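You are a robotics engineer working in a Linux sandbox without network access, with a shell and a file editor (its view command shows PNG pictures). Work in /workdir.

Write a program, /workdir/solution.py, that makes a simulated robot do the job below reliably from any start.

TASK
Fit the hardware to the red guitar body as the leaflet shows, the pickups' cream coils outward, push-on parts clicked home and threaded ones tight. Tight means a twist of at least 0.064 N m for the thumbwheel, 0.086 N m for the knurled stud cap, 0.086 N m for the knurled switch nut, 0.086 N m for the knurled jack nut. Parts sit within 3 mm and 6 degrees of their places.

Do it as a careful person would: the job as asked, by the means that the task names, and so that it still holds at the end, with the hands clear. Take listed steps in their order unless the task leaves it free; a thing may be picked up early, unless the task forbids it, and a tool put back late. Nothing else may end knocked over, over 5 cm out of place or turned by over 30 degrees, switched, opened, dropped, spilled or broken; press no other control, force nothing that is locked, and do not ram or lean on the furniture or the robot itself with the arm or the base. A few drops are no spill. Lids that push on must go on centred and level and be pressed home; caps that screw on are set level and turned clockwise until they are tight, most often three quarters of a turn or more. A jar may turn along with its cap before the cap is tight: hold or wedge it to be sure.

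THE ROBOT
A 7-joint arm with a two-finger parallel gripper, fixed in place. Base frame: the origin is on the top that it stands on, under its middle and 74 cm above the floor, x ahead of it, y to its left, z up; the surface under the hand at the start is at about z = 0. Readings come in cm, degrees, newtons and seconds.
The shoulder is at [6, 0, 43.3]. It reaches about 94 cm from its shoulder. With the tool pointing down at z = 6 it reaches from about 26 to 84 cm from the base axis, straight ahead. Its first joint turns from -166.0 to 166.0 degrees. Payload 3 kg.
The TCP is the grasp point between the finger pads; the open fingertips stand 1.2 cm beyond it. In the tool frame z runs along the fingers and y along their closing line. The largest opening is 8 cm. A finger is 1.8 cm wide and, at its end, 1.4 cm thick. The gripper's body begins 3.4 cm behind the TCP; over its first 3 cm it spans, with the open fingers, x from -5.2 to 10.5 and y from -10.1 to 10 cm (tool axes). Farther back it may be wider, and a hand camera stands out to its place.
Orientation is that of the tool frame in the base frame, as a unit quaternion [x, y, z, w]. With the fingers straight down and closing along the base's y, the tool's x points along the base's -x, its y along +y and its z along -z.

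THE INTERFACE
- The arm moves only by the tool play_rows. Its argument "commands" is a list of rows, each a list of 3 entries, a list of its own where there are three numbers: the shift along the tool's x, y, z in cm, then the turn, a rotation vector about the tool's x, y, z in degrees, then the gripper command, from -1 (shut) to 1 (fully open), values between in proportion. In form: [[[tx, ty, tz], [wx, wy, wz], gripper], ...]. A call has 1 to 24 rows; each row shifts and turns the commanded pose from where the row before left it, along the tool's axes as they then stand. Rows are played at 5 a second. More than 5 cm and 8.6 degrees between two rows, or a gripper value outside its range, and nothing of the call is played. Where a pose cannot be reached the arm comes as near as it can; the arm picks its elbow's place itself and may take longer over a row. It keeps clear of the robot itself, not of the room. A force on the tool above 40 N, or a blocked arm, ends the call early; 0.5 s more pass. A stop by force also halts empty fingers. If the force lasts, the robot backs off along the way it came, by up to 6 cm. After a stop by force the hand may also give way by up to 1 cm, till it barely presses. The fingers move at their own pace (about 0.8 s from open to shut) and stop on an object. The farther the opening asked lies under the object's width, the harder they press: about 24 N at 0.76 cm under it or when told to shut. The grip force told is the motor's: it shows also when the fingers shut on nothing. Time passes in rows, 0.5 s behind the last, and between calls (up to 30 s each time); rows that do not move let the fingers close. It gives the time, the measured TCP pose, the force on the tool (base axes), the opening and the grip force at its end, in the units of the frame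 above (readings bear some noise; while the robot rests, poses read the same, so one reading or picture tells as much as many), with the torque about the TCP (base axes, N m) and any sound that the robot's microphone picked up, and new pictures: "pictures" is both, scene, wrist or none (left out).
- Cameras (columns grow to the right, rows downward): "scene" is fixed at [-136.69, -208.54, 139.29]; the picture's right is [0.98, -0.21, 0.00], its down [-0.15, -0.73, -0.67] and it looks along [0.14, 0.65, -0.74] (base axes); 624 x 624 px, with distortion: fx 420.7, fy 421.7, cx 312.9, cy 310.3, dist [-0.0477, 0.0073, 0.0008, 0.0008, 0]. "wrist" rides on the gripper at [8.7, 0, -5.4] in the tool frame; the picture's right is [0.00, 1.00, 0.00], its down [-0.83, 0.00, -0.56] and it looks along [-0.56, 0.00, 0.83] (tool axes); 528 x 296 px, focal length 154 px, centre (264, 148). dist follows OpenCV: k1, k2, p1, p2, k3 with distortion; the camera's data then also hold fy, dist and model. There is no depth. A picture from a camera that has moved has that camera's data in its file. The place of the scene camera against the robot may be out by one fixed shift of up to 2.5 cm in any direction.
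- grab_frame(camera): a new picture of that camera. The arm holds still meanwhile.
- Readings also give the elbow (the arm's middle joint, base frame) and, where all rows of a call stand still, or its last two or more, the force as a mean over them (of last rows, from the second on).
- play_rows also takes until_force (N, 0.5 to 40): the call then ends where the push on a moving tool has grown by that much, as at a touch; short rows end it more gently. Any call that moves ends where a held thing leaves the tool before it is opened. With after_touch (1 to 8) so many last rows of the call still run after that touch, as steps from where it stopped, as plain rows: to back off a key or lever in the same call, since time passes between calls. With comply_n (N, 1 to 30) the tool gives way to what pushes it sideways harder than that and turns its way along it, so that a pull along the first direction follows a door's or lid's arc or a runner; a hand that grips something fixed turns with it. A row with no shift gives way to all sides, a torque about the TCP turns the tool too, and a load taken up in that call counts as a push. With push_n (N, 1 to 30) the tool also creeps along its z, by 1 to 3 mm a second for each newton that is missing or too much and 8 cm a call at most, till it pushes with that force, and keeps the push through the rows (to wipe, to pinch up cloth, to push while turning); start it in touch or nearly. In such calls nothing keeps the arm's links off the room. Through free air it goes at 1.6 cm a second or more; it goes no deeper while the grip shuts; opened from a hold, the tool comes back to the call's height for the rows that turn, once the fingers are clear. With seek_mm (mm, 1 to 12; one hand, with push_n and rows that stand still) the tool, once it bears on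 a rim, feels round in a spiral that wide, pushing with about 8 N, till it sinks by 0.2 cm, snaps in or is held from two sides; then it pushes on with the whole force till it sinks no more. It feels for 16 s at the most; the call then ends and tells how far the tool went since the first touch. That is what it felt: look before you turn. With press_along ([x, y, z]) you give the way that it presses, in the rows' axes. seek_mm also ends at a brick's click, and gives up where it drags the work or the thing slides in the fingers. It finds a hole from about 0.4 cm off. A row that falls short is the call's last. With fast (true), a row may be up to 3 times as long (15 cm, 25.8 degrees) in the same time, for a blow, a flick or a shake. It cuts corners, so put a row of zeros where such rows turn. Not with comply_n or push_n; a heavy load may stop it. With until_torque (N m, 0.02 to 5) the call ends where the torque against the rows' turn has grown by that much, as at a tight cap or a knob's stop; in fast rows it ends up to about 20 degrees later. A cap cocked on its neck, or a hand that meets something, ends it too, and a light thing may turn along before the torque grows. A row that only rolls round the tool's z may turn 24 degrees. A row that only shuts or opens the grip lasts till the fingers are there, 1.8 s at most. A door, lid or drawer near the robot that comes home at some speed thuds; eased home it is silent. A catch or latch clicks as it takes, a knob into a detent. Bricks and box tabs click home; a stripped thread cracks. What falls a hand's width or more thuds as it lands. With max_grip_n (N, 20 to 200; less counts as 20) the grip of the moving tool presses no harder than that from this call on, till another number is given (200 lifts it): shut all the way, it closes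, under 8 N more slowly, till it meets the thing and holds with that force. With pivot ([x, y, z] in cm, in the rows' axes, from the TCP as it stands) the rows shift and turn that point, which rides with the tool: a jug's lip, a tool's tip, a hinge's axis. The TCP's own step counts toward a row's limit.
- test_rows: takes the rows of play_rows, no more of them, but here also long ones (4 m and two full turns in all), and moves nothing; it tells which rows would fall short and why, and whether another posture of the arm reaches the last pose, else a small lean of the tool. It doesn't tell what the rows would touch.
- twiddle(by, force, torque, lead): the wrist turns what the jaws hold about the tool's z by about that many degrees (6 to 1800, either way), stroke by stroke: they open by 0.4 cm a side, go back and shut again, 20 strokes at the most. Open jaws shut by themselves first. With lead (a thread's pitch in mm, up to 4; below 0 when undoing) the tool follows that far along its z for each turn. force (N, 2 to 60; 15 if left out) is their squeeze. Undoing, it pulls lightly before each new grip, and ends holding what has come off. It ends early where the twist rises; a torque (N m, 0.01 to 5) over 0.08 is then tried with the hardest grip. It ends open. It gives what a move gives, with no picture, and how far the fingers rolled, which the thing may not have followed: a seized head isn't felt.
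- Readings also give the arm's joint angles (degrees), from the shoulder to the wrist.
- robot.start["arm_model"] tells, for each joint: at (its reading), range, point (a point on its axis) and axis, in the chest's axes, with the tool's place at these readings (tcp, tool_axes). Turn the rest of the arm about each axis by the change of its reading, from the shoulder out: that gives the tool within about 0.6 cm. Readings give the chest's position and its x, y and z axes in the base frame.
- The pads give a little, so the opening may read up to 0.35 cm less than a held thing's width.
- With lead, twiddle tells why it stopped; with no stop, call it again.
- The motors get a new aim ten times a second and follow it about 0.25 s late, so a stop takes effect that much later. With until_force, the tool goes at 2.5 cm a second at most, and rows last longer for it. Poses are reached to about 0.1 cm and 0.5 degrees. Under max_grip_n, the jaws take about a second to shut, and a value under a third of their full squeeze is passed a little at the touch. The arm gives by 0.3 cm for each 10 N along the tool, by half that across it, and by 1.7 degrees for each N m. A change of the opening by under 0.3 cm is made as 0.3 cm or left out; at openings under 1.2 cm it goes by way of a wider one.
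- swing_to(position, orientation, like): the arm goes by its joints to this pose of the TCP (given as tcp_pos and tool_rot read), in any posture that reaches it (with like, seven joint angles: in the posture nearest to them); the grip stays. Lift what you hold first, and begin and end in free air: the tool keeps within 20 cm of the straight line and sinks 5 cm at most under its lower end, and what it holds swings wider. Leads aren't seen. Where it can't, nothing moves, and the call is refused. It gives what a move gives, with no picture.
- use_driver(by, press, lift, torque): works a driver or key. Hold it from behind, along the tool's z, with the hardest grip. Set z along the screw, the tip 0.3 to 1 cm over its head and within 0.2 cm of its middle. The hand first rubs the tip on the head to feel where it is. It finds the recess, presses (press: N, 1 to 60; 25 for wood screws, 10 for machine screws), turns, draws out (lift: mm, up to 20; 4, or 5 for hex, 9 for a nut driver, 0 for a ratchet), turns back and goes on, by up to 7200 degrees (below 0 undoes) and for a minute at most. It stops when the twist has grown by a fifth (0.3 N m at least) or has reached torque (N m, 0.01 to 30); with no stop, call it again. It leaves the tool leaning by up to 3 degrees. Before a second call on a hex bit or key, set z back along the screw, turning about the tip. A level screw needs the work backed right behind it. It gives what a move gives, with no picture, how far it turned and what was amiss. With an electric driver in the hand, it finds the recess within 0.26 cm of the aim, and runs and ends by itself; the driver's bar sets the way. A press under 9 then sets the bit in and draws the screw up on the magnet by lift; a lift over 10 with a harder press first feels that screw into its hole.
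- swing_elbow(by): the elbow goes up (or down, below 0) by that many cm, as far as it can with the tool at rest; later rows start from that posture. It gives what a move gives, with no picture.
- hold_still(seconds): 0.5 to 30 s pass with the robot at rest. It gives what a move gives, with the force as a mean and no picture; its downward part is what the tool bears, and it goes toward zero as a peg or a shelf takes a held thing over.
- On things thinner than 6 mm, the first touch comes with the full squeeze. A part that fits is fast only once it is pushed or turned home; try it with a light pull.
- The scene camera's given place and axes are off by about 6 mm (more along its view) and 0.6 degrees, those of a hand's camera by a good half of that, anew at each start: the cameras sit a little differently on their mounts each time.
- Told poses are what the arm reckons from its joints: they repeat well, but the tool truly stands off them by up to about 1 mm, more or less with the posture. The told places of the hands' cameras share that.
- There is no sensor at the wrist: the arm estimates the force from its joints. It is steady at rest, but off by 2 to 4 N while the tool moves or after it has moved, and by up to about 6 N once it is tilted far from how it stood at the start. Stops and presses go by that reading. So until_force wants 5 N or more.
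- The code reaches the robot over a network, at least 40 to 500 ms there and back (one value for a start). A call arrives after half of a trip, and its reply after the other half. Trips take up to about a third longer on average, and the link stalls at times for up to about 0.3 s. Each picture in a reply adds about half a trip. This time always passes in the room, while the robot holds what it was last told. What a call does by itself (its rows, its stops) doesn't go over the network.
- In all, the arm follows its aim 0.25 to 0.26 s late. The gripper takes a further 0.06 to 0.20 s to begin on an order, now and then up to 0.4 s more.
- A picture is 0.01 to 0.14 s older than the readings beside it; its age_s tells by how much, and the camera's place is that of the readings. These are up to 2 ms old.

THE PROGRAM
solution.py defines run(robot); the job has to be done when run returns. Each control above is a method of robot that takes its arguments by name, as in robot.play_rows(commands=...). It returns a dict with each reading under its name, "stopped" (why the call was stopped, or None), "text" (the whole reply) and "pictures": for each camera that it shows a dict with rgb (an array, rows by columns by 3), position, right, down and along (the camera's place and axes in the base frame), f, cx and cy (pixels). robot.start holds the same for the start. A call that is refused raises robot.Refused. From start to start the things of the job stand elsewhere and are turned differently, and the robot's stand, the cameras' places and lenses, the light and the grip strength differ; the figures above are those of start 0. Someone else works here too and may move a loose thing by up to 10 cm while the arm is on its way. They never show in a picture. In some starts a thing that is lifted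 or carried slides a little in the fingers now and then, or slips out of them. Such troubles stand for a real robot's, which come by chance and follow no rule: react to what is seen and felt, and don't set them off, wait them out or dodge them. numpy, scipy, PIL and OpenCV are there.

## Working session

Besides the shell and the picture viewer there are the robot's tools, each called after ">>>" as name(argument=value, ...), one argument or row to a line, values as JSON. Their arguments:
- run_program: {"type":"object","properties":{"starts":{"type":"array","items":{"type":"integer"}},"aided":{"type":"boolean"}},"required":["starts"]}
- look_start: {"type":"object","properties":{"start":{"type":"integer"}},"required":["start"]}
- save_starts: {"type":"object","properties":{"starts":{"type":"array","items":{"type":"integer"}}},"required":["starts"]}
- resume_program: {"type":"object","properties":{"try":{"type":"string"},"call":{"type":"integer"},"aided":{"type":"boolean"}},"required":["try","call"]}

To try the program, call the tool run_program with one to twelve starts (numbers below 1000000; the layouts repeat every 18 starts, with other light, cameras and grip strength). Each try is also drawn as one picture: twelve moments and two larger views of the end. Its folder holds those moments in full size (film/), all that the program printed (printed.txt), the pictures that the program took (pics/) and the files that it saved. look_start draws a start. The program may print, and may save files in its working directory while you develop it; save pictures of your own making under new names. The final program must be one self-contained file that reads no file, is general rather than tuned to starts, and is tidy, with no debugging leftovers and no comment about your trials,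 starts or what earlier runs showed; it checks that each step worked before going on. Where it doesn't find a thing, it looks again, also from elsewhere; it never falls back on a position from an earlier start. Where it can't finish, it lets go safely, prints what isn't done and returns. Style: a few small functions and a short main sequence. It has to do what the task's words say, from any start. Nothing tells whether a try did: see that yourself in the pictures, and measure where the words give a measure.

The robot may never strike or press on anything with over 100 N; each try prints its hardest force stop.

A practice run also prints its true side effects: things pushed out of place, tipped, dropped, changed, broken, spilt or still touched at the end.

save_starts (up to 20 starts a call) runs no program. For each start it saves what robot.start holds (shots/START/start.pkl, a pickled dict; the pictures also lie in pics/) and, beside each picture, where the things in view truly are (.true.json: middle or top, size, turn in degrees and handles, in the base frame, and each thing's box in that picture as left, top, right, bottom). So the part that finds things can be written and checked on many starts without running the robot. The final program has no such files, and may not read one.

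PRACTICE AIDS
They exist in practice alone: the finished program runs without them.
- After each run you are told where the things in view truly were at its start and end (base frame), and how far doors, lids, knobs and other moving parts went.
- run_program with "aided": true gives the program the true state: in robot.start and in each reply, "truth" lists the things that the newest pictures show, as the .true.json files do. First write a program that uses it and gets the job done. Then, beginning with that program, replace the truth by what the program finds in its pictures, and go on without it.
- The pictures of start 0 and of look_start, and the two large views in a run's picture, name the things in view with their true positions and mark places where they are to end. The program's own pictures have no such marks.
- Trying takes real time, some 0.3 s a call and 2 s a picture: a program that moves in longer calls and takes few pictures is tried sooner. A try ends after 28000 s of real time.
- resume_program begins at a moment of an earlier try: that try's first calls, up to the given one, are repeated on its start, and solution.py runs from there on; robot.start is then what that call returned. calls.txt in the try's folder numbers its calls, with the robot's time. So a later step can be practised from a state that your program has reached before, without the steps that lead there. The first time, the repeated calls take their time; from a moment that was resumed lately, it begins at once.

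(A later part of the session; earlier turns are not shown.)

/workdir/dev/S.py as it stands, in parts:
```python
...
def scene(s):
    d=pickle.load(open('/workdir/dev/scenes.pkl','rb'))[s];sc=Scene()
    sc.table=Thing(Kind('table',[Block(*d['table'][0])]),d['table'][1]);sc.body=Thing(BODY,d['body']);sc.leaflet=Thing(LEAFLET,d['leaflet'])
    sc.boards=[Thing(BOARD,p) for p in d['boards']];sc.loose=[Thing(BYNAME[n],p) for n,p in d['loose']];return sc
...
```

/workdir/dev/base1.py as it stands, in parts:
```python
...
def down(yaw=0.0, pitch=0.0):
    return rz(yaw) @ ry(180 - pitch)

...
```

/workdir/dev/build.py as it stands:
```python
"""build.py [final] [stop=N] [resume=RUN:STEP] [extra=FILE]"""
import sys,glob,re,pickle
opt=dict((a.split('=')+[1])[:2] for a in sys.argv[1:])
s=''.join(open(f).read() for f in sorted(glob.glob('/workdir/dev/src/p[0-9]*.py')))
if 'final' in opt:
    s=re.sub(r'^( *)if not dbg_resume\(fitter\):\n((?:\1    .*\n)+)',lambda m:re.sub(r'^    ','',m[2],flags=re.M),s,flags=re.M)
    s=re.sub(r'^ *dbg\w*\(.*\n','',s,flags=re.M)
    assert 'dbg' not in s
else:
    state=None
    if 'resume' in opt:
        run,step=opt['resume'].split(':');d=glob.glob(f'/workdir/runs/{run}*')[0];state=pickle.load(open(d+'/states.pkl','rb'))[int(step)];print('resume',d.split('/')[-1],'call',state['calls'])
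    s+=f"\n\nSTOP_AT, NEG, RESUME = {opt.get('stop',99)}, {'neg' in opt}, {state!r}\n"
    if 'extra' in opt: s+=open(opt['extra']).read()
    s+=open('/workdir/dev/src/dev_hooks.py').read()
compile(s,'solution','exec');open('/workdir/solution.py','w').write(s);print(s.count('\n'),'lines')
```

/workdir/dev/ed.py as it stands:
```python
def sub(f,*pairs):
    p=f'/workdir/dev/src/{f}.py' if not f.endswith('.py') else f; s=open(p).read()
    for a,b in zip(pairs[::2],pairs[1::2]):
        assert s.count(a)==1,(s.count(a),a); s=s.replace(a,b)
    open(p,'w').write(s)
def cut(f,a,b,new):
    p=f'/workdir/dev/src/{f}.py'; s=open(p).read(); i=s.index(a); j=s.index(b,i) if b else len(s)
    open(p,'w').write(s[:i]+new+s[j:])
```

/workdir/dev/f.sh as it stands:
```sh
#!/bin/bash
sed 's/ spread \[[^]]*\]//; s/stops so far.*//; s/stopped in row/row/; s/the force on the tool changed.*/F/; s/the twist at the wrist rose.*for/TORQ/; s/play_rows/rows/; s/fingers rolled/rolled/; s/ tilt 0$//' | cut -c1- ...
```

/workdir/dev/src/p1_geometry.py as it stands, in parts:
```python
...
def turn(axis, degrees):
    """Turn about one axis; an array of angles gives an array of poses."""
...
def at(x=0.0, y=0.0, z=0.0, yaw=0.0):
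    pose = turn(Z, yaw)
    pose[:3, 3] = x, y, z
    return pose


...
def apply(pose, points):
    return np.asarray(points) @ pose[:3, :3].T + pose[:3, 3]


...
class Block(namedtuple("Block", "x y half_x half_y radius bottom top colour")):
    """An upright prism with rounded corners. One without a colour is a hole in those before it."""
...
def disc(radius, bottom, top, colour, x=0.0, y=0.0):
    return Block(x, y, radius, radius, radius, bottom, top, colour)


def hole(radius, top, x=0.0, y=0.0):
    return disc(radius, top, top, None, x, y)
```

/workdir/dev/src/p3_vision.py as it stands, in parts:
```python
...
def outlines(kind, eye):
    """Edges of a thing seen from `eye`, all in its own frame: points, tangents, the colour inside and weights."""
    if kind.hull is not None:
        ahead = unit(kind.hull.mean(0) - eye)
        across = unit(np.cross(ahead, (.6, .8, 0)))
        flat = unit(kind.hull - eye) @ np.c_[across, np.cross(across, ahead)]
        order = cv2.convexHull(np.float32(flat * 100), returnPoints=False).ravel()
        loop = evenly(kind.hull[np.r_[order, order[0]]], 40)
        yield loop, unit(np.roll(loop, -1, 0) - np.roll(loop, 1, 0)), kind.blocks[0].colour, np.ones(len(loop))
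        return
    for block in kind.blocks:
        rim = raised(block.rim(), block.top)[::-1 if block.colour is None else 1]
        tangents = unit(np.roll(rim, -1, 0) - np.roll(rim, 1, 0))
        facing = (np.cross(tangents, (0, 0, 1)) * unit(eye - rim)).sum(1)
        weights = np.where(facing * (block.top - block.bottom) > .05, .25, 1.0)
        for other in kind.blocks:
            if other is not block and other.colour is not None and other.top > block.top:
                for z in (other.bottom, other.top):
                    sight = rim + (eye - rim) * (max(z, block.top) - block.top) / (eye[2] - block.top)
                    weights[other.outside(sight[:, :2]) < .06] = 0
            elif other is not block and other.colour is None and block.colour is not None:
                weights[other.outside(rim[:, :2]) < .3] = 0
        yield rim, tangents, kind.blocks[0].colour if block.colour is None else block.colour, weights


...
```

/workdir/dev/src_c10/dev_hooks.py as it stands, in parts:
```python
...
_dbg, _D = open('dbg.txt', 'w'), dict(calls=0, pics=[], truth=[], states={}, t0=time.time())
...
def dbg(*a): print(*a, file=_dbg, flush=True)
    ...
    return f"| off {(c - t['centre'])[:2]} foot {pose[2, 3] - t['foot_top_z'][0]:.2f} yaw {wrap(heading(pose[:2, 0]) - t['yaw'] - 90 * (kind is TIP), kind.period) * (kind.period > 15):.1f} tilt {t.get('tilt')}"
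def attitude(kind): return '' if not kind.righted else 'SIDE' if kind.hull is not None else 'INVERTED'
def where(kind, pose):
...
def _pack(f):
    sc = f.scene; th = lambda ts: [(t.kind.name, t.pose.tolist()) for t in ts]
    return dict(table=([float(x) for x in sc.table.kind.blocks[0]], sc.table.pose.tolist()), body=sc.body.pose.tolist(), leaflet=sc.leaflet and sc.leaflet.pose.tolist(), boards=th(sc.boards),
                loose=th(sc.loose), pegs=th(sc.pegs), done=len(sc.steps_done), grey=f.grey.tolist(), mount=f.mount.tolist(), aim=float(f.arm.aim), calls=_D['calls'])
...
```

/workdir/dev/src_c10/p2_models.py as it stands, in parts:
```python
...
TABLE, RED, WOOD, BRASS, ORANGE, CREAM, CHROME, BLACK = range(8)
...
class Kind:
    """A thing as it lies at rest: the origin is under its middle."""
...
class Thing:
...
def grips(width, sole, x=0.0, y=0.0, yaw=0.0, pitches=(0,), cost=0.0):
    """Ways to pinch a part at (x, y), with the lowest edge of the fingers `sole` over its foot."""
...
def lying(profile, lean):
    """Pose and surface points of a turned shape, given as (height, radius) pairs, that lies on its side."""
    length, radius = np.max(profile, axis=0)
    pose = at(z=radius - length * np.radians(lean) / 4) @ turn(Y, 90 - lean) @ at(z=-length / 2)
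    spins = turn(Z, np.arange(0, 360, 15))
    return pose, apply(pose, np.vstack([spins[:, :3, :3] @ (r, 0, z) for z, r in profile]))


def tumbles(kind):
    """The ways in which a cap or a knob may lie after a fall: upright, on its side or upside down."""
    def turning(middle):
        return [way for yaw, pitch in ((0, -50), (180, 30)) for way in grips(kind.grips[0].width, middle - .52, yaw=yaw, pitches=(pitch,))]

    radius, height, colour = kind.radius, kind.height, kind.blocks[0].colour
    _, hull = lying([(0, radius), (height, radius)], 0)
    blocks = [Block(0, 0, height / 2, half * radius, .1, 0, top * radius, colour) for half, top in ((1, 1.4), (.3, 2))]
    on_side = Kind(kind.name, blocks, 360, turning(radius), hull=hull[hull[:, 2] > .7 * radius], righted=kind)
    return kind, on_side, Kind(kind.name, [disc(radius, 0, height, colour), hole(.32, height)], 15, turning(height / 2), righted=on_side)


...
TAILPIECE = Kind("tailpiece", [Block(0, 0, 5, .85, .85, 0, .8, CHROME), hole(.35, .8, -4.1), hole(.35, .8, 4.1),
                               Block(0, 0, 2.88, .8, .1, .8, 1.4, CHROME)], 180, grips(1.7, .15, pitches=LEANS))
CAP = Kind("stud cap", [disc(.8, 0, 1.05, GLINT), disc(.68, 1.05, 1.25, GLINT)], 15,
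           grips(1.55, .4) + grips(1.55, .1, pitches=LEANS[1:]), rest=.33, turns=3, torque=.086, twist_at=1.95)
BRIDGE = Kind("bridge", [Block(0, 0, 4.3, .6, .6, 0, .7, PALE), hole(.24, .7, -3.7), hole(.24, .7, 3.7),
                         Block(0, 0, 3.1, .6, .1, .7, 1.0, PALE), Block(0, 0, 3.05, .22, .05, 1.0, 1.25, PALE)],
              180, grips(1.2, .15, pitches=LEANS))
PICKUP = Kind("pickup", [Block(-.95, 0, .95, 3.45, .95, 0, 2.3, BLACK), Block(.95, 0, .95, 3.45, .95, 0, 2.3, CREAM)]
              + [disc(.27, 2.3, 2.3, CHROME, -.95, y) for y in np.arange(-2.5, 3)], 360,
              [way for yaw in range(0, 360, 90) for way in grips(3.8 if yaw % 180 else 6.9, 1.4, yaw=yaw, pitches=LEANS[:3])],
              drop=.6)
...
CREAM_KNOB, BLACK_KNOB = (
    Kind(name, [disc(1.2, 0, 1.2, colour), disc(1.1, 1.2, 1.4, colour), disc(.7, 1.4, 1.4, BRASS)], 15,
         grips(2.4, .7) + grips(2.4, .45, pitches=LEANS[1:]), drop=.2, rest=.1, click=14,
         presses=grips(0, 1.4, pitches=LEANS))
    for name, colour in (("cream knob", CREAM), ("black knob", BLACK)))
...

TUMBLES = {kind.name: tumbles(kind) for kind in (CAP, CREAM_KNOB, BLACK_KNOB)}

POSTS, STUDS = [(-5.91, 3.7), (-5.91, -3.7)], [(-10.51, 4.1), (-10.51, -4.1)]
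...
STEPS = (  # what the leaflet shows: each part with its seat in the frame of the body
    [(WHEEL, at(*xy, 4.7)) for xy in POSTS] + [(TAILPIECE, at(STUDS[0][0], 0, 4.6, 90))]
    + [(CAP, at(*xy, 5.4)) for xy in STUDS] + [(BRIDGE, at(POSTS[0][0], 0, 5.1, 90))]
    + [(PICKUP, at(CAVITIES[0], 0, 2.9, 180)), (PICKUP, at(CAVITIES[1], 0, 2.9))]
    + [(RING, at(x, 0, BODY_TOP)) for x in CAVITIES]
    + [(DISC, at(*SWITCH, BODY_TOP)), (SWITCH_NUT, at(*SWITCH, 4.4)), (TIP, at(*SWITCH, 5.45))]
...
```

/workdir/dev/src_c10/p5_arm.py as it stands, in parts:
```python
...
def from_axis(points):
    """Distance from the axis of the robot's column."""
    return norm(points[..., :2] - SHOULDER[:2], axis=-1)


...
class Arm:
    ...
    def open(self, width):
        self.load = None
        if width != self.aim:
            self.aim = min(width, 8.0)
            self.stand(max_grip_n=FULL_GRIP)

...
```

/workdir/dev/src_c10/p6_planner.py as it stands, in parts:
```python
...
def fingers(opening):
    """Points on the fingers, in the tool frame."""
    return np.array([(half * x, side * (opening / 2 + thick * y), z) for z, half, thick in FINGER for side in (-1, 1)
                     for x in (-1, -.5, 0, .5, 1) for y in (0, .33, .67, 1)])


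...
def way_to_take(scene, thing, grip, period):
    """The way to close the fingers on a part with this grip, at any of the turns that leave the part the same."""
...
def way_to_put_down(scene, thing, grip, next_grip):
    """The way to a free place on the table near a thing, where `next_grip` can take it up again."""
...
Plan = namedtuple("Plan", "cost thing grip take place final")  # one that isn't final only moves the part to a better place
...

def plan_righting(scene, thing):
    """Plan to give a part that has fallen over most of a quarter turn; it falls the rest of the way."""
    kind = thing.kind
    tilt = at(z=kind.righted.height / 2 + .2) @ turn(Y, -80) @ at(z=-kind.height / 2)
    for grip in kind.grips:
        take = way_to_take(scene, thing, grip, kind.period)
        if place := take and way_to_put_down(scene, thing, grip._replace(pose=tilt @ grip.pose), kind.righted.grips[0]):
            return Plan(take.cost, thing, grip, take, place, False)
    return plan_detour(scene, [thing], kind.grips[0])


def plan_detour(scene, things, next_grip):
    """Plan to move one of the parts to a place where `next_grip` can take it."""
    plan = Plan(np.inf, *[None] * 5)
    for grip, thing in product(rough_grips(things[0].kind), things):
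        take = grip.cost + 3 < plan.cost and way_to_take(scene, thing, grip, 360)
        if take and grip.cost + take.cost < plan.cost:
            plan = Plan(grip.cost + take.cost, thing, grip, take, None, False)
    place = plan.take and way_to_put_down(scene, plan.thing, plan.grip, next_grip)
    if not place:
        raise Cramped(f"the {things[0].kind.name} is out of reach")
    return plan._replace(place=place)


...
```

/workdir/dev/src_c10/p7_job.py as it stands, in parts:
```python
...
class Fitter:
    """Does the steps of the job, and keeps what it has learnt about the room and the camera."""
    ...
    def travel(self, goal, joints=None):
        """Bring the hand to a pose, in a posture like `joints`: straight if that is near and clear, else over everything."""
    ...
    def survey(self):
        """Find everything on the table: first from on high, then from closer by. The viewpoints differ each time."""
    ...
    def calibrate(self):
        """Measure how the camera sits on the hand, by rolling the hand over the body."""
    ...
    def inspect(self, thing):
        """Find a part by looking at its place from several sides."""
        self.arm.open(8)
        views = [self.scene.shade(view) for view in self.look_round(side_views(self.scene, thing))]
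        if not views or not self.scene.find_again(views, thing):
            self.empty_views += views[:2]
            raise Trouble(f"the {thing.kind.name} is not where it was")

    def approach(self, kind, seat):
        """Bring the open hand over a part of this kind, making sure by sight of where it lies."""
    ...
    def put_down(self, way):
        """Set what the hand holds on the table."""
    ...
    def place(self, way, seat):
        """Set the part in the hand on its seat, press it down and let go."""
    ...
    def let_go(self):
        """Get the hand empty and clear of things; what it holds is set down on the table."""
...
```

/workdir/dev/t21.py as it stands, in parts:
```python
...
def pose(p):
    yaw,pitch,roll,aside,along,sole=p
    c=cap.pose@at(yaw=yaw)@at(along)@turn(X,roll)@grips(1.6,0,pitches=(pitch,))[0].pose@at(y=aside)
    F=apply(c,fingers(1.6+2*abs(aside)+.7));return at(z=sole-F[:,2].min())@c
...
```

View /workdir/pics/a.png

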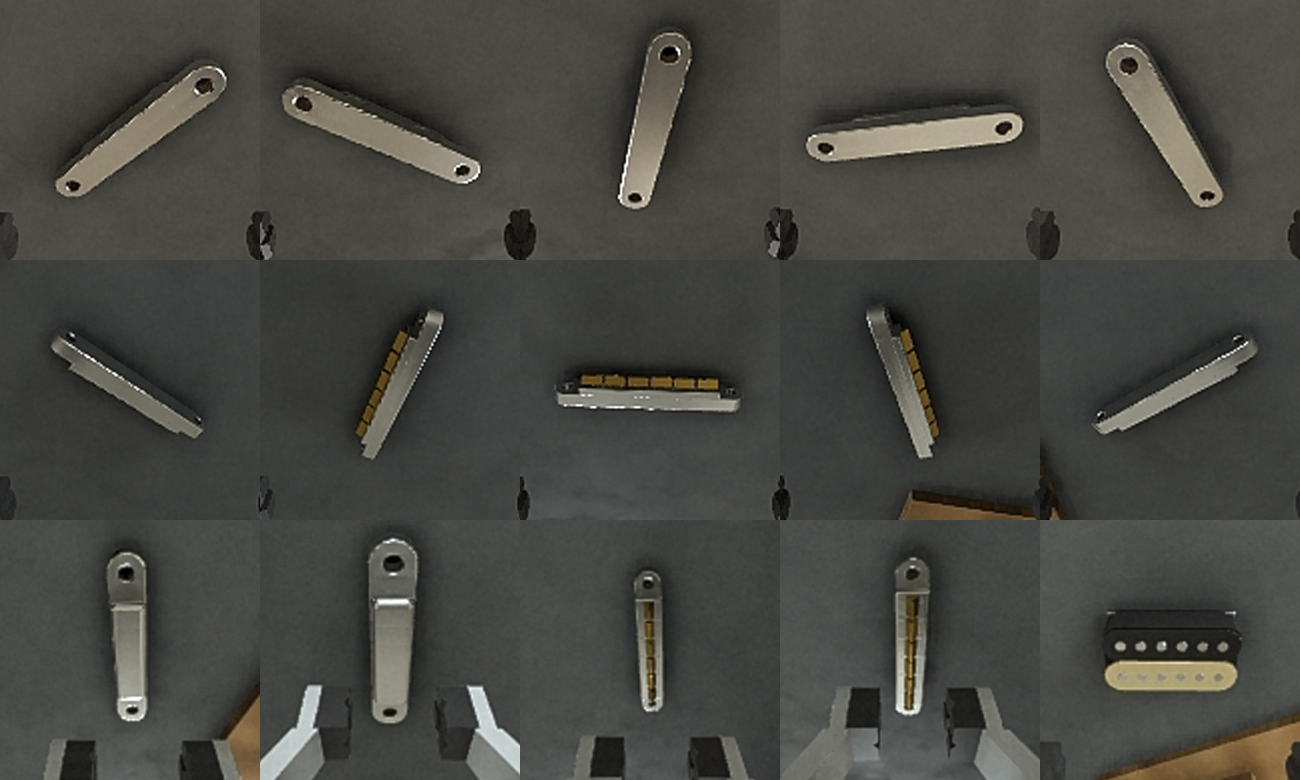

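```bash
cd /workdir/dev
cat > e.py <<'E'
from ed import *
cut('p2_models','def tumbles(kind):','LEANS = ','''def turning(width, middle):
    """Grips that let the hand tip a part over about the line between the fingers."""
    return grips(width, middle - .52, pitches=(-50,)) + grips(width, middle - .52, yaw=180, pitches=(30,))


def round_tumbles(kind):
    """The ways in which a cap or a knob may lie after a fall: upright, on its side or upside down."""
    radius, height, colour, width = kind.radius, kind.height, kind.blocks[0].colour, kind.grips[0].width
    _, hull = lying([(0, radius), (height, radius)], 0)
    blocks = [Block(0, 0, height / 2, half * radius, .1, 0, top * radius, colour) for half, top in ((1, 1.4), (.3, 2))]
    on_side = Kind(kind.name, blocks, 360, turning(width, radius), hull=hull[hull[:, 2] > .7 * radius], righted=kind)
    blocks = [disc(radius, 0, height, colour), hole(.32, height)]
    return kind, on_side, Kind(kind.name, blocks, 15, turning(width, height / 2), righted=on_side)


def bar_tumbles(kind):
    """The same for the tailpiece or the bridge. These are too long to be tipped, and are rolled over by one end."""
    plate, height, width = kind.blocks[0], kind.height, 2 * kind.blocks[0].half_y

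    def by_an_end(thickness, middle, x):
        return [way for end in (-1, 1)
                for way in grips(thickness, middle - .52, x, end * (plate.half_x - 1.15), end * 90, (-50,))]

    blocks = [Block((block.bottom + block.top - height) / 2, 0, (block.top - block.bottom) / 2, block.half_x - block.radius / 3, .05,
                    0, *((width, block.colour) if block.half_y > width / 3 else (width / 2 + block.half_y, BRASS)))
              for block in kind.solids]
    on_side = Kind(kind.name, blocks, 360, by_an_end(plate.top, width / 2, blocks[0].x), righted=kind)
    blocks = [Block(0, 0, plate.half_y, plate.half_x, plate.radius, 0, height, plate.colour)]
    blocks += [hole(block.radius, height, 0, block.x) for block in kind.blocks if block.colour is None]
    return kind, on_side, Kind(kind.name, blocks, 180, by_an_end(width, height - plate.top / 2, 0), righted=on_side)


''')
sub('p2_models','''TUMBLES = {kind.name: tumbles(kind) for kind in (CAP, CREAM_KNOB, BLACK_KNOB)}
''','''PICKUP_ON_SIDE = Kind(PICKUP.name, [Block(0, 0, 1.15, 3.45, .1, 0, 3.8, BLACK)], 360, turning(6.9, 1.9), righted=PICKUP)
PICKUP_UPSIDE_DOWN = Kind(PICKUP.name, [Block(0, 0, 1.9, 3.45, .1, 0, 2.3, CHROME)], 180, turning(6.9, 1.15), righted=PICKUP_ON_SIDE)
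TUMBLES = {ways[0].name: ways for ways in (*map(round_tumbles, (CAP, CREAM_KNOB, BLACK_KNOB)), *map(bar_tumbles, (TAILPIECE, BRIDGE)),
                                           (PICKUP, PICKUP_ON_SIDE, PICKUP_UPSIDE_DOWN))}
''')
sub('p3_vision','''            if other is not block and other.colour is not None and other.top > block.top:''',
'''            flush = (other.top, other.colour) == (block.top, block.colour)
            if other is not block and other.colour is not None and (other.top > block.top or flush):''')
cut('p6_planner','def plan_righting(','def plan_detour','''def plan_righting(scene, thing):
    """Plan to give a part that has fallen over a quarter turn, and to let it sink the last of the way."""
    kind = thing.kind
    for grip in kind.grips:
        held = grip.pose[1, 3]
        tilt = turn(Y, -80) if abs(held) < 1 else turn(X, 55 * np.sign(held)) @ turn(Y, -90)
        points = apply(tilt, kind.points)
        tilt = at(*-points.mean(0)[:2], .2 - points[:, 2].min()) @ tilt
        take = way_to_take(scene, thing, grip, kind.period)
        if place := take and way_to_put_down(scene, thing, grip._replace(pose=tilt @ grip.pose), kind.righted.grips[0]):
            return Plan(take.cost, thing, grip, take, place._replace(opening=8) if abs(held) > 1 else place, False)
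    return plan_detour(scene, [thing], kind.grips[0])


''')
sub('dev_hooks',"'SIDE' if kind.hull is not None else 'INVERTED'","'INVERTED' if kind.righted.righted else 'SIDE'")
E
python e.py; cat > t38.py <<'E'
from S import *
np.set_printoptions(precision=2,suppress=True,linewidth=200)
for s in (2,3,7,8,14):
    sc=scene(s)
    for k in (TAILPIECE,BRIDGE,PICKUP,CAP,CREAM_KNOB):
        th=[t for t in sc.loose if t.kind is k][0]
        for kk in TUMBLES[k.name][1:]:
            th.kind=kk; t0=time.time()
            try:
                p=plan_righting(sc,th); print(s,k.name,'inv' if kk.righted.righted else 'side',p.grip in kk.grips if False else any(p.grip is g for g in kk.grips),p.take.contact[:3,3],p.place.contact[:3,3],p.place.contact[2,:3],round(p.place.cost,1),round(time.time()-t0,1))
            except Trouble as e: print(s,k.name,e)
        th.kind=k
E
python t38.py
```

```text
2 tailpiece side False [36.8  60.8   1.35] [34.   65.    1.35] [-0.  0. -1.] 5.2 0.1
2 tailpiece inv False [36.8  60.8   1.34] [34.   65.    1.34] [-0.  0. -1.] 5.2 0.2
2 bridge side True [ 4.83 36.3   1.54] [ 6.46 43.74  6.43] [-0.53 -0.57 -0.63] 5.3 0.2
2 bridge inv True [ 5.08 36.41  1.84] [ 4.08 46.29  6.6 ] [-0.53  0.57 -0.63] 4.2 0.2
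2 pickup side True [ 36.1  -40.2    2.84] [ 33.56 -43.77   2.05] [-0.5   0.   -0.87] 4.4 0.1
2 pickup inv True [ 35.9  -40.6    2.09] [ 33.23 -43.44   2.66] [-0.5   0.   -0.87] 4.5 0.2
2 stud cap side True [47.76 45.12  1.74] [16.52 41.9   1.54] [-0.5   0.   -0.87] 5.3 0.2
2 stud cap inv True [47.78 44.67  1.57] [15.23 41.45  1.54] [-0.5   0.   -0.87] 5.9 0.3
2 cream knob side False [ 10.8  -22.6    1.35] [ 13.   -34.     1.35] [-0.  0. -1.] 4.9 0.5
2 cream knob inv True [ 10.87 -22.82   1.64] [ 12.11 -34.     1.89] [-0.5   0.   -0.87] 5.3 0.3
3 tailpiece side True [ 2.94 34.09  1.79] [ 6.73 43.51  7.52] [-0.53 -0.57 -0.63] 5.3 0.1
3 tailpiece inv True [ 3.24 34.07  1.94] [ 3.91 46.65  7.78] [-0.53  0.57 -0.63] 4.2 0.1
3 bridge side True [25.68 30.19  1.54] [12.46 43.74  6.43] [-0.53 -0.57 -0.63] 5.3 0.1
3 bridge inv True [25.95 30.16  1.84] [10.08 46.29  6.6 ] [-0.53  0.57 -0.63] 4.2 0.1
3 pickup side True [ -1.53 -28.45   2.84] [  3.56 -34.77   2.05] [-0.5   0.   -0.87] 5.4 0.2
3 pickup inv True [ -1.87 -28.75   2.09] [  3.11 -34.     2.66] [-0.5   0.   -0.87] 5.4 0.3
3 stud cap side True [16.67 25.82  1.74] [28.52 35.9   1.54] [-0.5   0.   -0.87] 5.6 0.2
3 stud cap inv True [16.67 25.82  1.57] [27.56 35.77  1.54] [-0.5   0.   -0.87] 5.9 0.3
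3 cream knob side True [ 10.04 -45.28   2.14] [  9.45 -43.98   1.54] [-0.5   0.   -0.87] 5.3 0.2
3 cream knob inv True [ 10.17 -45.65   1.64] [  9.11 -43.     1.89] [-0.5   0.   -0.87] 4.9 0.3
7 tailpiece side True [53.3  28.27  1.79] [51.74 23.5   7.55] [-0.53  0.57 -0.63] 4.1 0.2
7 tailpiece inv True [53.11 28.51  1.94] [48.91 25.65  7.78] [-0.53  0.57 -0.63] 4.2 0.1
7 bridge side True [61.98 24.27  1.54] [62.48 29.99  6.46] [-0.53  0.57 -0.63] 4.3 0.2
7 bridge inv True [62.23 24.17  1.84] [60.92 29.71  6.6 ] [-0.53  0.57 -0.63] 5.1 0.2
7 pickup side True [  6.99 -47.     2.84] [  3.23 -52.44   2.05] [-0.5   0.   -0.87] 4.5 0.1
7 pickup inv True [  6.99 -47.     2.09] [  3.11 -52.     2.66] [-0.5   0.   -0.87] 4.6 0.2
7 stud cap side True [65.97 19.74  1.77] [58.   18.09  1.51] [ 0.77 -0.   -0.64] 5.7 0.2
7 stud cap inv True [65.8  19.8   1.57] [58.   17.89  1.54] [-0.5   0.   -0.87] 14.1 0.3
7 cream knob side True [ -9.99 -22.53   2.14] [-17.96 -34.57   1.54] [-0.5   0.   -0.87] 5.8 0.1
7 cream knob inv True [ -9.9  -22.61   1.64] [-17.77 -33.56   1.89] [-0.5   0.   -0.87] 5.2 0.3
8 tailpiece side False [45.5  15.    1.35] [34.   29.    1.35] [-0.  0. -1.] 4.5 0.2
8 tailpiece inv False [45.5  15.    1.34] [34.   29.    1.34] [-0.  0. -1.] 4.5 0.1
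8 bridge side False [62.1  24.1   1.32] [55.   29.    1.32] [-0.  0. -1.] 4.3 0.2
8 bridge inv False [62.1  24.1   1.32] [55.   29.    1.32] [-0.  0. -1.] 4.3 0.2
8 pickup side True [  5.96 -33.36   2.84] [ -5.77 -34.44   2.05] [-0.5   0.   -0.87] 5.6 0.2
8 pickup inv True [  5.64 -33.04   2.09] [ -5.77 -33.56   2.66] [-0.5   0.   -0.87] 5.4 0.2
8 stud cap side True [44.31 22.53  1.74] [41.04 26.    1.54] [-0.5   0.   -0.87] 5.1 0.1
8 stud cap inv True [44.17 22.81  1.57] [40.   25.11  1.54] [-0.5   0.   -0.87] 5.3 0.3
8 cream knob side True [ -6.24 -21.82   2.14] [ -8.55 -31.98   1.54] [-0.5   0.   -0.87] 6.1 0.1
8 cream knob inv True [ -6.35 -21.82   1.64] [ -8.77 -30.56   1.89] [-0.5   0.   -0.87] 5.6 0.3
14 tailpiece side True [60.67 30.95  1.79] [62.8  32.87  7.55] [-0.53  0.57 -0.63] 4.3 0.1
14 tailpiece inv True [60.38 31.    1.94] [58.66 36.24  7.78] [-0.53  0.57 -0.63] 5.1 0.1
14 bridge side False [40.3  27.9   1.32] [34.   29.    1.32] [-0.  0. -1.] 4.5 0.2
14 bridge inv False [40.3  27.9   1.32] [34.   29.    1.32] [-0.  0. -1.] 4.5 0.2
14 pickup side False [  4.82 -20.07   1.62] [ -5.   -42.19   1.62] [-0.42  0.   -0.91] 5.0 0.5
14 pickup inv False [  4.82 -20.07   1.62] [ -5.   -42.19   1.62] [-0.42  0.   -0.91] 4.9 0.5
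14 stud cap side True [49.69 28.58  1.74] [50.04 32.    1.54] [-0.5   0.   -0.87] 4.8 0.2
14 stud cap inv True [49.4  28.9   1.57] [49.   31.11  1.54] [-0.5   0.   -0.87] 5.2 0.3
14 cream knob side True [  4.89 -46.27   2.14] [  3.04 -43.57   1.54] [-0.5   0.   -0.87] 5.3 0.2
14 cream knob inv True [  4.87 -46.55   1.64] [  3.11 -43.     1.89] [-0.5   0.   -0.87] 4.9 0.3
```

```bash
cd /workdir/dev; cat > x_bars.py <<'E'
def _roll(f, thing):
    for _ in range(3):
        plan = plan_righting(f.scene, thing)
        f.arm.open(plan.take.opening); f.travel(plan.take.hover, plan.take.joints)
        rolled = any(plan.grip is g for g in thing.kind.grips)
        f.take(plan); f.put_down(plan.place); thing = f.scene.loose[-1]
        if rolled: return thing
def run(robot):
    f = Fitter(robot); _D['fitter'] = f
    f.survey(); f.calibrate(); _D['states'][0] = _pack(f)
    for kind, seat in (STEPS[2], STEPS[5], STEPS[6]):
        try:
            dbg('==== tumbling', kind.name)
            thing = max((t for t in f.scene.loose if t.kind is kind), key=lambda t: -abs(from_axis(t.pose[:3, 3]) - 48))
            f.scene.handled = set(TUMBLES); f.inspect(thing)
            thing.kind = TUMBLES[kind.name][2]
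            if kind is not PICKUP: thing.pose = thing.pose @ at(yaw=90)
            thing = _roll(f, thing)
            try: f.inspect(thing)
            except Trouble as t: dbg('TROUBLE', t)
            thing.kind = TUMBLES[kind.name][1]
            if kind is not PICKUP: thing.pose = thing.pose @ at(yaw=180)
            thing = _roll(f, thing)
            f.inspect(thing)
        except Trouble as t: dbg('TROUBLE', t); f.let_go()
    f.scene.handled = set(TUMBLES); f.failures = 1
    f.survey()
    for kind, seat in (STEPS[2], STEPS[5]):
        dbg('==== righting', kind.name)
        for attempt in range(2):
            try:
                for _ in range(6):
                    plan = f.approach(kind, seat)
                    if not plan.thing.kind.righted: break
                    f.take(plan); f.put_down(plan.place)
                break
            except Trouble as t: dbg('TROUBLE', t); f.let_go(); f.survey()
E
python build.py extra=x_bars.py
```

```text
1768 lines
```

>>> run_program(
  starts=[61,63],
  aided=true,
)

```text
start 61: the program ran to its end; ended at 1224 s after 719 calls; force stops 0; side effects: none; picture: runs/044_start61/film.png
truly, at the start (base frame, cm): guitar body middle [37.7, -7.5, 3.2], turned -135.0 degrees; pickup middle [7.2, -46.9, 1.2], turned -155.0 degrees; pickup middle [-1.0, -24.0, 1.2], turned -127.0 degrees; tailpiece middle [49.9, 26.0, 0.7], turned 128.0 degrees; saddle bridge middle [63.5, 27.3, 0.7], turned -22.0 degrees; control plate middle [76.1, 1.4, 1.8], turned -157.0 degrees; switch disc middle [77.0, 8.3, 1.8], turned -157.0 degrees; jack plate middle [69.7, 5.2, 1.8], turned -157.0 degrees; pickup ring middle [24.5, -45.2, 2.1], turned -40.0 degrees; pickup ring middle [29.0, -49.0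, 2.1], turned -40.0 degrees; knurled stud cap middle [66.0, 19.7, 0.6], turned 123.0 degrees; knurled stud cap middle [40.3, 28.2, 0.6], turned 109.0 degrees; volume knob middle [4.3, -16.5, 0.7], turned -172.0 degrees; tone knob middle [-9.8, -22.4, 0.7], turned -145.0 degrees; volume knob middle [6.3, -30.9, 0.7], turned -84.0 degrees; tone knob middle [1.7, -40.7, 0.7], turned -176.0 degrees
truly, at the end (base frame, cm): guitar body middle [37.7, -7.5, 3.2], turned -135.0 degrees; pickup middle [3.7, -52.0, 1.2], turned -150.0 degrees; pickup middle [-1.0, -24.0, 1.2], turned -127.0 degrees; tailpiece middle [48.8, 23.2, 0.9], turned 121.0 degrees; saddle bridge middle [56.6, 30.4, 0.6], turned -22.0 degrees; control plate middle [76.1, 1.4, 1.8], turned -157.0 degrees; switch disc middle [77.0, 8.3, 1.8], turned -157.0 degrees; jack plate middle [69.7, 5.2, 1.8], turned -157.0 degrees; pickup ring middle [24.5, -45.2, 2.1], turned -40.0 degrees; pickup ring middle [29.0, -49.0, 2.1], turned -40.0 degrees; tone knob middle [-9.8, -22.4, 0.7], turned -145.0 degrees; volume knob middle [6.3, -30.9, 0.7], turned -84.0 degrees; tone knob middle [1.7, -40.7, 0.7], turned -176.0 degrees; parts board middle [24.8, -45.5, 1.1], turned -130.0 degrees

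start 63: the program ran to its end; ended at 1441 s after 728 calls; force stops 0; side effects: none; picture: runs/044_start63/film.png
truly, at the start (base frame, cm): guitar body middle [31.0, 18.4, 3.2], turned -92.0 degrees; pickup middle [17.2, -10.8, 1.2], turned -95.0 degrees; pickup middle [23.5, -18.3, 1.2], turned -87.0 degrees; tailpiece middle [17.6, 49.0, 0.7], turned 18.0 degrees; saddle bridge middle [8.9, 61.8, 0.7], turned 75.0 degrees; control plate middle [44.2, 57.1, 1.8], turned -64.0 degrees; switch disc middle [37.2, 57.6, 1.8], turned -64.0 degrees; jack plate middle [40.8, 50.4, 1.8], turned -64.0 degrees; pickup ring middle [37.2, -21.1, 2.1], turned 1.0 degrees; pickup ring middle [43.1, -21.1, 2.1], turned 1.0 degrees; knurled stud cap middle [6.9, 54.5, 0.6], turned 66.0 degrees; knurled stud cap middle [14.2, 66.5, 0.6], turned -154.0 degrees; tone knob middle [26.7, -8.3, 0.7], turned -114.0 degrees; volume knob middle [30.7, -33.7, 0.7], turned -147.0 degrees; knurled switch nut middle [31.4, -17.2, 2.0], turned -89.0 degrees; switch tip middle [20.9, -28.2, 0.5], turned -108.0 degrees
truly, at the end (base frame, cm): guitar body middle [31.0, 18.4, 3.2], turned -92.0 degrees; pickup middle [17.2, -10.8, 1.2], turned -95.0 degrees; pickup middle [19.1, -39.8, 1.2], turned -120.0 degrees; control plate middle [44.2, 57.1, 1.8], turned -64.0 degrees; pickup ring middle [37.2, -21.1, 2.1], turned 1.0 degrees; pickup ring middle [43.1, -21.1, 2.1], turned 1.0 degrees; parts board middle [37.6, -21.1, 1.1], turned -89.0 degrees
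```

```bash
cd /workdir/dev; for r in ../runs/044*; do echo $r; grep -v "^  \. " $r/dbg.txt | grep -v "^found \(control\|pickup ring\|switch\|jack\|thumb\|stud\|cream\|black\)\|^$" | ./f.sh 170; done
```

```text
../runs/044_start61
found pickup  [ -1. -24.   0.] 0.55  
found pickup  [  7.2 -46.8   0. ] 0.50  
found tailpiece  [49.8 26.2  0. ] 0.58  
found bridge  [63.4 27.4  0. ] 0.49  
survey [ 0.26 -0.22 -0.63  0.18 -0.39 -0.01] 17 20 body [37.76 -7.43] -134.9 boards [array([ 24.67, -45.4 ]), array([73.9 ,  6.45])]
calibrate [ 0.27 -0.17 -0.61  0.19 -0.37  0.  ] [37.81 -7.43 -0.  ] [  -0.      0.11 -134.9 ] 0.76
==== tumbling tailpiece
again tailpiece 5 1.26 support 0.4 moved [ 0.05 -0.13  0.  ]  | off [-0.05  0.07] foot 0.00 yaw -0.1
aslant 1.24 support 0.43 [49.95 26.14 -0.21] [-0.1  -0.1   0.99] | off [-0.02  0.07] foot -0.21 yaw -0.0
held 1 [0.08 0.   0.  ] [ 0.05 -0.   -0.04] support 0.23 | off [0.01 0.  ] foot 0.01 yaw -90.0
again tailpiece 5 1.16 support 0.32 moved [-0.12  0.2   0.  ] SIDE | off [ 0.13 -0.1 ] foot 0.00 yaw -89.5 tilt 90
aslant 1.41 support 0.52 [48.62 23.09 -0.15] [0.12 0.07 0.99] | off [-0.08 -0.04] foot -0.15 yaw -89.6 tilt 90
TROUBLE the tailpiece is out of reach
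==== tumbling bridge
again bridge 5 1.47 support 0.51 moved [ 0.06 -0.01  0.  ]  | off [-0.04  0.09] foot 0.00 yaw -0.2
aslant 1.52 support 0.57 [63.45 27.38 -0.04] [0.   0.01 1.  ] | off [-0.04  0.09] foot -0.04 yaw -0.2
held 1 [0.09 0.   0.  ] [-0.07 -0.    0.06] support 0.5 | off [ 0.05 -0.05] foot 0.02 yaw 89.7
again bridge 5 1.08 support 0.65 moved [-1.33 -1.28  0.  ] SIDE | off [-0.12  0.06] foot 0.00 yaw 90.2 tilt 90
aslant 1.1 support 0.67 [56.8  30.76 -0.02] [-0.01 -0.01  1.  ] | off [-0.1   0.06] foot -0.02 yaw 90.2 tilt 90
TROUBLE the fingers closed on 1.2 cm instead of 0.7 cm
==== tumbling pickup
again pickup 5 1.43 support 0.57 moved [-0.03 -0.06  0.  ]  | off [-0.03  0.04] foot 0.00 yaw 0.0
aslant 1.47 support 0.61 [  7.21 -46.84  -0.01] [-0.02 -0.01  1.  ] | off [-0.02  0.05] foot -0.01 yaw -0.0
held 1 [ 0.03 -0.01  0.  ] [ 0.01  0.   -0.01] support 0.36 | off [-0.    0.05] foot 0.00 yaw 0.3
again pickup 5 0.89 support 0.23 moved [-0.95  0.2   0.  ] SIDE | off [-0.01  0.4 ] foot 0.00 yaw -171.4 tilt 90
aslant 0.62 support 0.32 [  3.13 -52.13  -0.32] [0.   0.07 1.  ] | off [0.03 0.2 ] foot -0.32 yaw -174.8 tilt 90
held 1 [-0.01 -0.    0.  ] [-0.23  0.    0.19] support 0.22 | off [-0.01  0.02] foot 0.00 yaw -5.6 tilt 90
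again pickup 5 1.49 support 0.62 moved [-0.29  0.06  0.  ]  | off [-0.03 -0.03] foot 0.00 yaw -0.4
aslant 1.51 support 0.65 [  3.7  -52.01  -0.  ] [-0.01 -0.01  1.  ] | off [-0.02 -0.02] foot -0.00 yaw -0.4
found pickup  [ -1. -24.   0.] 0.56  
found pickup  [  3.6 -52.    0. ] 0.49  
found tailpiece SIDE [48.8 23.2  0. ] 0.54  
found bridge  [56.8 30.8  0. ] 0.63  
survey [ 0.27 -0.17 -0.61  0.19 -0.37  0.  ] 18 20 body [37.77 -7.41] -134.8 boards [array([ 24.72, -45.39]), array([73.91,  6.51])]
==== righting tailpiece
again tailpiece 5 1.22 support 0.38 moved [ 0.09 -0.05  0.  ] SIDE | off [ 0.09 -0.05] foot 0.00 yaw -89.4 tilt 90
aslant 1.43 support 0.53 [48.6  23.06 -0.15] [0.13 0.08 0.99] | off [-0.09 -0.07] foot -0.15 yaw -89.5 tilt 90
TROUBLE the tailpiece is out of reach
found pickup  [ -1. -24.   0.] 0.56  
found pickup  [  3.6 -52.    0. ] 0.53  
found tailpiece SIDE [48.8 23.2  0. ] 0.54  
found bridge SIDE [57. 31.  0.] 0.34  
survey [ 0.27 -0.17 -0.61  0.19 -0.37  0.  ] 17 20 body [37.76 -7.39] -134.8 boards [array([ 24.71, -45.36]), array([73.88,  6.53])]
again tailpiece 5 1.22 support 0.38 moved [ 0.13 -0.12  0.  ] SIDE | off [ 0.13 -0.12] foot 0.00 yaw -89.4 tilt 90
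aslant 1.44 support 0.56 [48.6  23.07 -0.15] [0.12 0.07 0.99] | off [-0.09 -0.06] foot -0.15 yaw -89.6 tilt 90
TROUBLE the tailpiece is out of reach
found pickup  [  3.6 -52.    0. ] 0.52  
found pickup  [ -1. -24.   0.] 0.58  
found tailpiece SIDE [48.8 23.2  0. ] 0.56  
found bridge SIDE [56.8 31.   0. ] 0.38  
survey [ 0.27 -0.17 -0.61  0.19 -0.37  0.  ] 17 20 body [37.79 -7.4 ] -134.8 boards [array([ 24.74, -45.4 ]), array([73.91,  6.47])]
==== righting bridge
again bridge 5 1.4 support 0.61 moved [ 0.14 -0.16  0.  ] SIDE | off [0.04 0.04] foot 0.00 yaw 90.4 tilt 90
aslant 1.5 support 0.7 [56.95 30.85 -0.03] [-0.01 -0.01  1.  ] | off [0.05 0.04] foot -0.03 yaw 90.4 tilt 90
TROUBLE the fingers closed on 1.2 cm instead of 0.7 cm
found pickup  [  3.6 -52.    0. ] 0.49  
found pickup  [ -1. -24.   0.] 0.57  
found tailpiece SIDE [48.8 23.2  0. ] 0.54  
found bridge INVERTED [56.4 30.6  0. ] 0.65  
survey [ 0.27 -0.17 -0.61  0.19 -0.37  0.  ] 18 20 body [37.79 -7.4 ] -134.8 boards [array([ 24.74, -45.4 ]), array([73.92,  6.52])]
again bridge 5 1.46 support 0.67 moved [ 0.34 -0.01  0.  ] SIDE | off [-0.06 -0.01] foot 0.00 yaw 90.5 tilt 90
aslant 1.47 support 0.68 [56.74 30.6  -0.01] [-0.01 -0.01  1.  ] | off [-0.06 -0.  ] foot -0.01 yaw 90.5 tilt 90
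TROUBLE the fingers closed on 1.2 cm instead of 0.7 cm
found pickup  [ -1. -24.   0.] 0.57  
found pickup  [  3.6 -52.    0. ] 0.55  
found tailpiece SIDE [48.8 23.2  0. ] 0.56  
found bridge INVERTED [56.6 30.2  0. ] 0.65  
survey [ 0.27 -0.17 -0.61  0.19 -0.37  0.  ] 17 20 body [37.75 -7.39] -134.8 boards [array([ 24.71, -45.36]), array([73.88,  6.54])]
real 1107 cpu 446
../runs/044_start63
found pickup  [ 17.21 -10.85   0.  ] 0.37  
found pickup  [ 23.41 -18.25   0.  ] 0.54  
found tailpiece  [17.44 48.98  0.  ] 0.63  
found bridge  [ 8.74 61.68  0.  ] 0.45  
survey [-0.13 -0.06 -0.82 -0.3   0.09  0.33] 17 20 body [30.95 18.44] -92.0 boards [array([ 37.6 , -21.13]), array([39.1, 54.6])]
calibrate [-0.18 -0.03 -0.8  -0.29  0.02  0.32] [30.96 18.45  0.  ] [  0.01   0.03 -91.96] 0.76
==== tumbling tailpiece
again tailpiece 5 1.22 support 0.36 moved [0.11 0.05 0.  ]  | off [-0.05  0.03] foot 0.00 yaw 0.6
aslant 1.23 support 0.41 [17.54 48.91 -0.23] [-0.05  0.14  0.99] | off [-0.1   0.01] foot -0.23 yaw 0.4
held 1 [0.11 0.07 0.  ] [ 0.53  0.   -0.44] support 0.31 | off [-0.14 -0.09] foot 0.02 yaw -88.8
again tailpiece 5 1.35 support 0.49 moved [-0.43 -0.3   0.  ] SIDE | off [-0.17 -0.01] foot 0.00 yaw -90.3 tilt 90
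aslant 1.48 support 0.58 [18.88 49.42 -0.13] [-0.01  0.15  0.99] | off [-0.03 -0.15] foot -0.13 yaw -90.3 tilt 90
TROUBLE the fingers closed on 1.3 cm instead of 0.8 cm
==== tumbling bridge
again bridge 5 1.43 support 0.49 moved [0.14 0.11 0.  ]  | off [-0.02 -0.01] foot 0.00 yaw 0.2
aslant 1.47 support 0.54 [ 8.85 61.8  -0.03] [ 0.04 -0.01  1.  ] | off [-0.03 -0.01] foot -0.03 yaw 0.2
held 1 [0.06 0.03 0.  ] [ 0.14  0.   -0.12] support 0.56 | off [-0.04  0.05] foot -0.01 yaw -89.5
again bridge 5 1.3 support 0.55 moved [-0.25  0.27  0.  ] SIDE | off [-0.04 -0.06] foot 0.00 yaw 90.5 tilt 90
aslant 1.32 support 0.57 [ 3.81 44.27  0.01] [-0.05 -0.03  1.  ] | off [-0.02 -0.05] foot 0.01 yaw 90.6 tilt 90
TROUBLE the fingers closed on 1.2 cm instead of 0.7 cm
==== tumbling pickup
again pickup 5 1.45 support 0.57 moved [ 0.04 -0.05  0.  ]  | off [-0.05  0.  ] foot 0.00 yaw 0.4
aslant 1.51 support 0.62 [ 23.46 -18.29   0.04] [ 0. -0.  1.] | off [-0.04  0.01] foot 0.04 yaw 0.4
held 1 [-0.04 -0.01  0.  ] [ 0.1  -0.   -0.08] support 0.42 | off [-0.04 -0.04] foot -0.00 yaw 0.5
again pickup 5 1.03 support 0.37 moved [-0.21 -0.33  0.  ] SIDE | off [0.24 0.05] foot 0.00 yaw 25.1 tilt 90
aslant 0.84 support 0.43 [ 17.93 -40.7   -0.19] [0.24 0.14 0.96] | off [-0.31 -0.14] foot -0.19 yaw 24.9 tilt 90
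held 1 [-0.01  0.    0.  ] [ 0.19  0.   -0.16] support 0.5 | off [0.23 0.17] foot 0.00 yaw -176.4 tilt 90
again pickup 5 1.35 support 0.37 moved [0.1  0.31 0.  ] INVERTED | off [0.01 0.1 ] foot 0.00 yaw -0.6 tilt 180
aslant 1.52 support 0.55 [ 19.09 -39.77  -0.08] [0.01 0.03 1.  ] | off [-0.    0.06] foot -0.08 yaw -0.2 tilt 180
found pickup INVERTED [ 19.14 -39.72   0.  ] 0.72  
found pickup  [ 17.21 -10.85   0.  ] 0.37  
found tailpiece SIDE [18.89 49.63  0.  ] 0.62  
found bridge INVERTED [ 3.94 44.08  0.  ] 0.64  
survey [-0.18 -0.03 -0.8  -0.29  0.02  0.32] 17 20 body [30.93 18.43] -92.0 boards [array([ 37.59, -21.12]), array([39.13, 54.61])]
==== righting tailpiece
again tailpiece 5 1.24 support 0.39 moved [-0.17  0.15  0.  ] SIDE | off [-0.18 -0.01] foot 0.00 yaw -90.4 tilt 90
aslant 1.5 support 0.6 [18.9  49.5  -0.14] [-0.    0.16  0.99] | off [-0.   -0.17] foot -0.14 yaw -90.4 tilt 90
TROUBLE the tailpiece is out of reach
found pickup INVERTED [ 19.14 -39.72   0.  ] 0.66  
found pickup  [ 17.21 -10.85   0.  ] 0.37  
found tailpiece SIDE [18.89 49.83  0.  ] 0.61  
found bridge INVERTED [ 3.94 44.28  0.  ] 0.62  
survey [-0.18 -0.03 -0.8  -0.29  0.02  0.32] 17 20 body [30.94 18.43] -92.0 boards [array([ 37.58, -21.12]), array([39.11, 54.6 ])]
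again tailpiece 5 1.27 support 0.43 moved [ 0.16 -0.05  0.  ] SIDE | off [ 0.16 -0.01] foot 0.00 yaw -90.3 tilt 90
aslant 1.47 support 0.59 [18.95 49.5  -0.14] [-0.    0.15  0.99] | off [ 0.04 -0.17] foot -0.14 yaw -90.3 tilt 90
TROUBLE the tailpiece is out of reach
found pickup INVERTED [ 19.14 -39.72   0.  ] 0.70  
found pickup  [ 17.21 -10.85   0.  ] 0.37  
found tailpiece SIDE [19.09 49.83  0.  ] 0.62  
found bridge INVERTED [ 3.94 44.08  0.  ] 0.62  
survey [-0.18 -0.03 -0.8  -0.29  0.02  0.32] 17 20 body [30.91 18.42] -92.0 boards [array([ 37.56, -21.12]), array([39.07, 54.58])]
==== righting bridge
again bridge 5 1.3 support 0.54 moved [-0.03  0.21  0.  ] SIDE | off [-0.08 -0.01] foot 0.00 yaw 90.4 tilt 90
aslant 1.32 support 0.56 [ 3.91 44.28  0.02] [0.01 0.   1.  ] | off [-0.09 -0.01] foot 0.02 yaw 90.3 tilt 90
TROUBLE the fingers closed on 1.2 cm instead of 0.7 cm
found pickup  [ 17.21 -10.85   0.  ] 0.37  
found pickup INVERTED [ 19.14 -39.72   0.  ] 0.71  
found tailpiece SIDE [18.89 49.63  0.  ] 0.62  
found bridge INVERTED [ 3.54 44.08  0.  ] 0.64  
survey [-0.18 -0.03 -0.8  -0.29  0.02  0.32] 17 20 body [30.93 18.42] -92.0 boards [array([ 37.58, -21.12]), array([39.13, 54.6 ])]
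again bridge 5 1.32 support 0.56 moved [0.06 0.09 0.  ] SIDE | off [-0.   -0.03] foot 0.00 yaw 90.0 tilt 90
aslant 1.33 support 0.57 [ 3.57 44.16  0.01] [0.02 0.01 1.  ] | off [-0.01 -0.03] foot 0.01 yaw 90.0 tilt 90
TROUBLE the fingers closed on 1.2 cm instead of 0.7 cm
found pickup  [ 17.21 -10.85   0.  ] 0.38  
found pickup INVERTED [ 19.14 -39.72   0.  ] 0.66  
found tailpiece SIDE [18.89 49.83  0.  ] 0.61  
found bridge INVERTED [ 3.34 44.08  0.  ] 0.61  
survey [-0.18 -0.03 -0.8  -0.29  0.02  0.32] 17 20 body [30.93 18.42] -92.0 boards [array([ 37.57, -21.13]), array([39.1 , 54.59])]
real 1099 cpu 356
```

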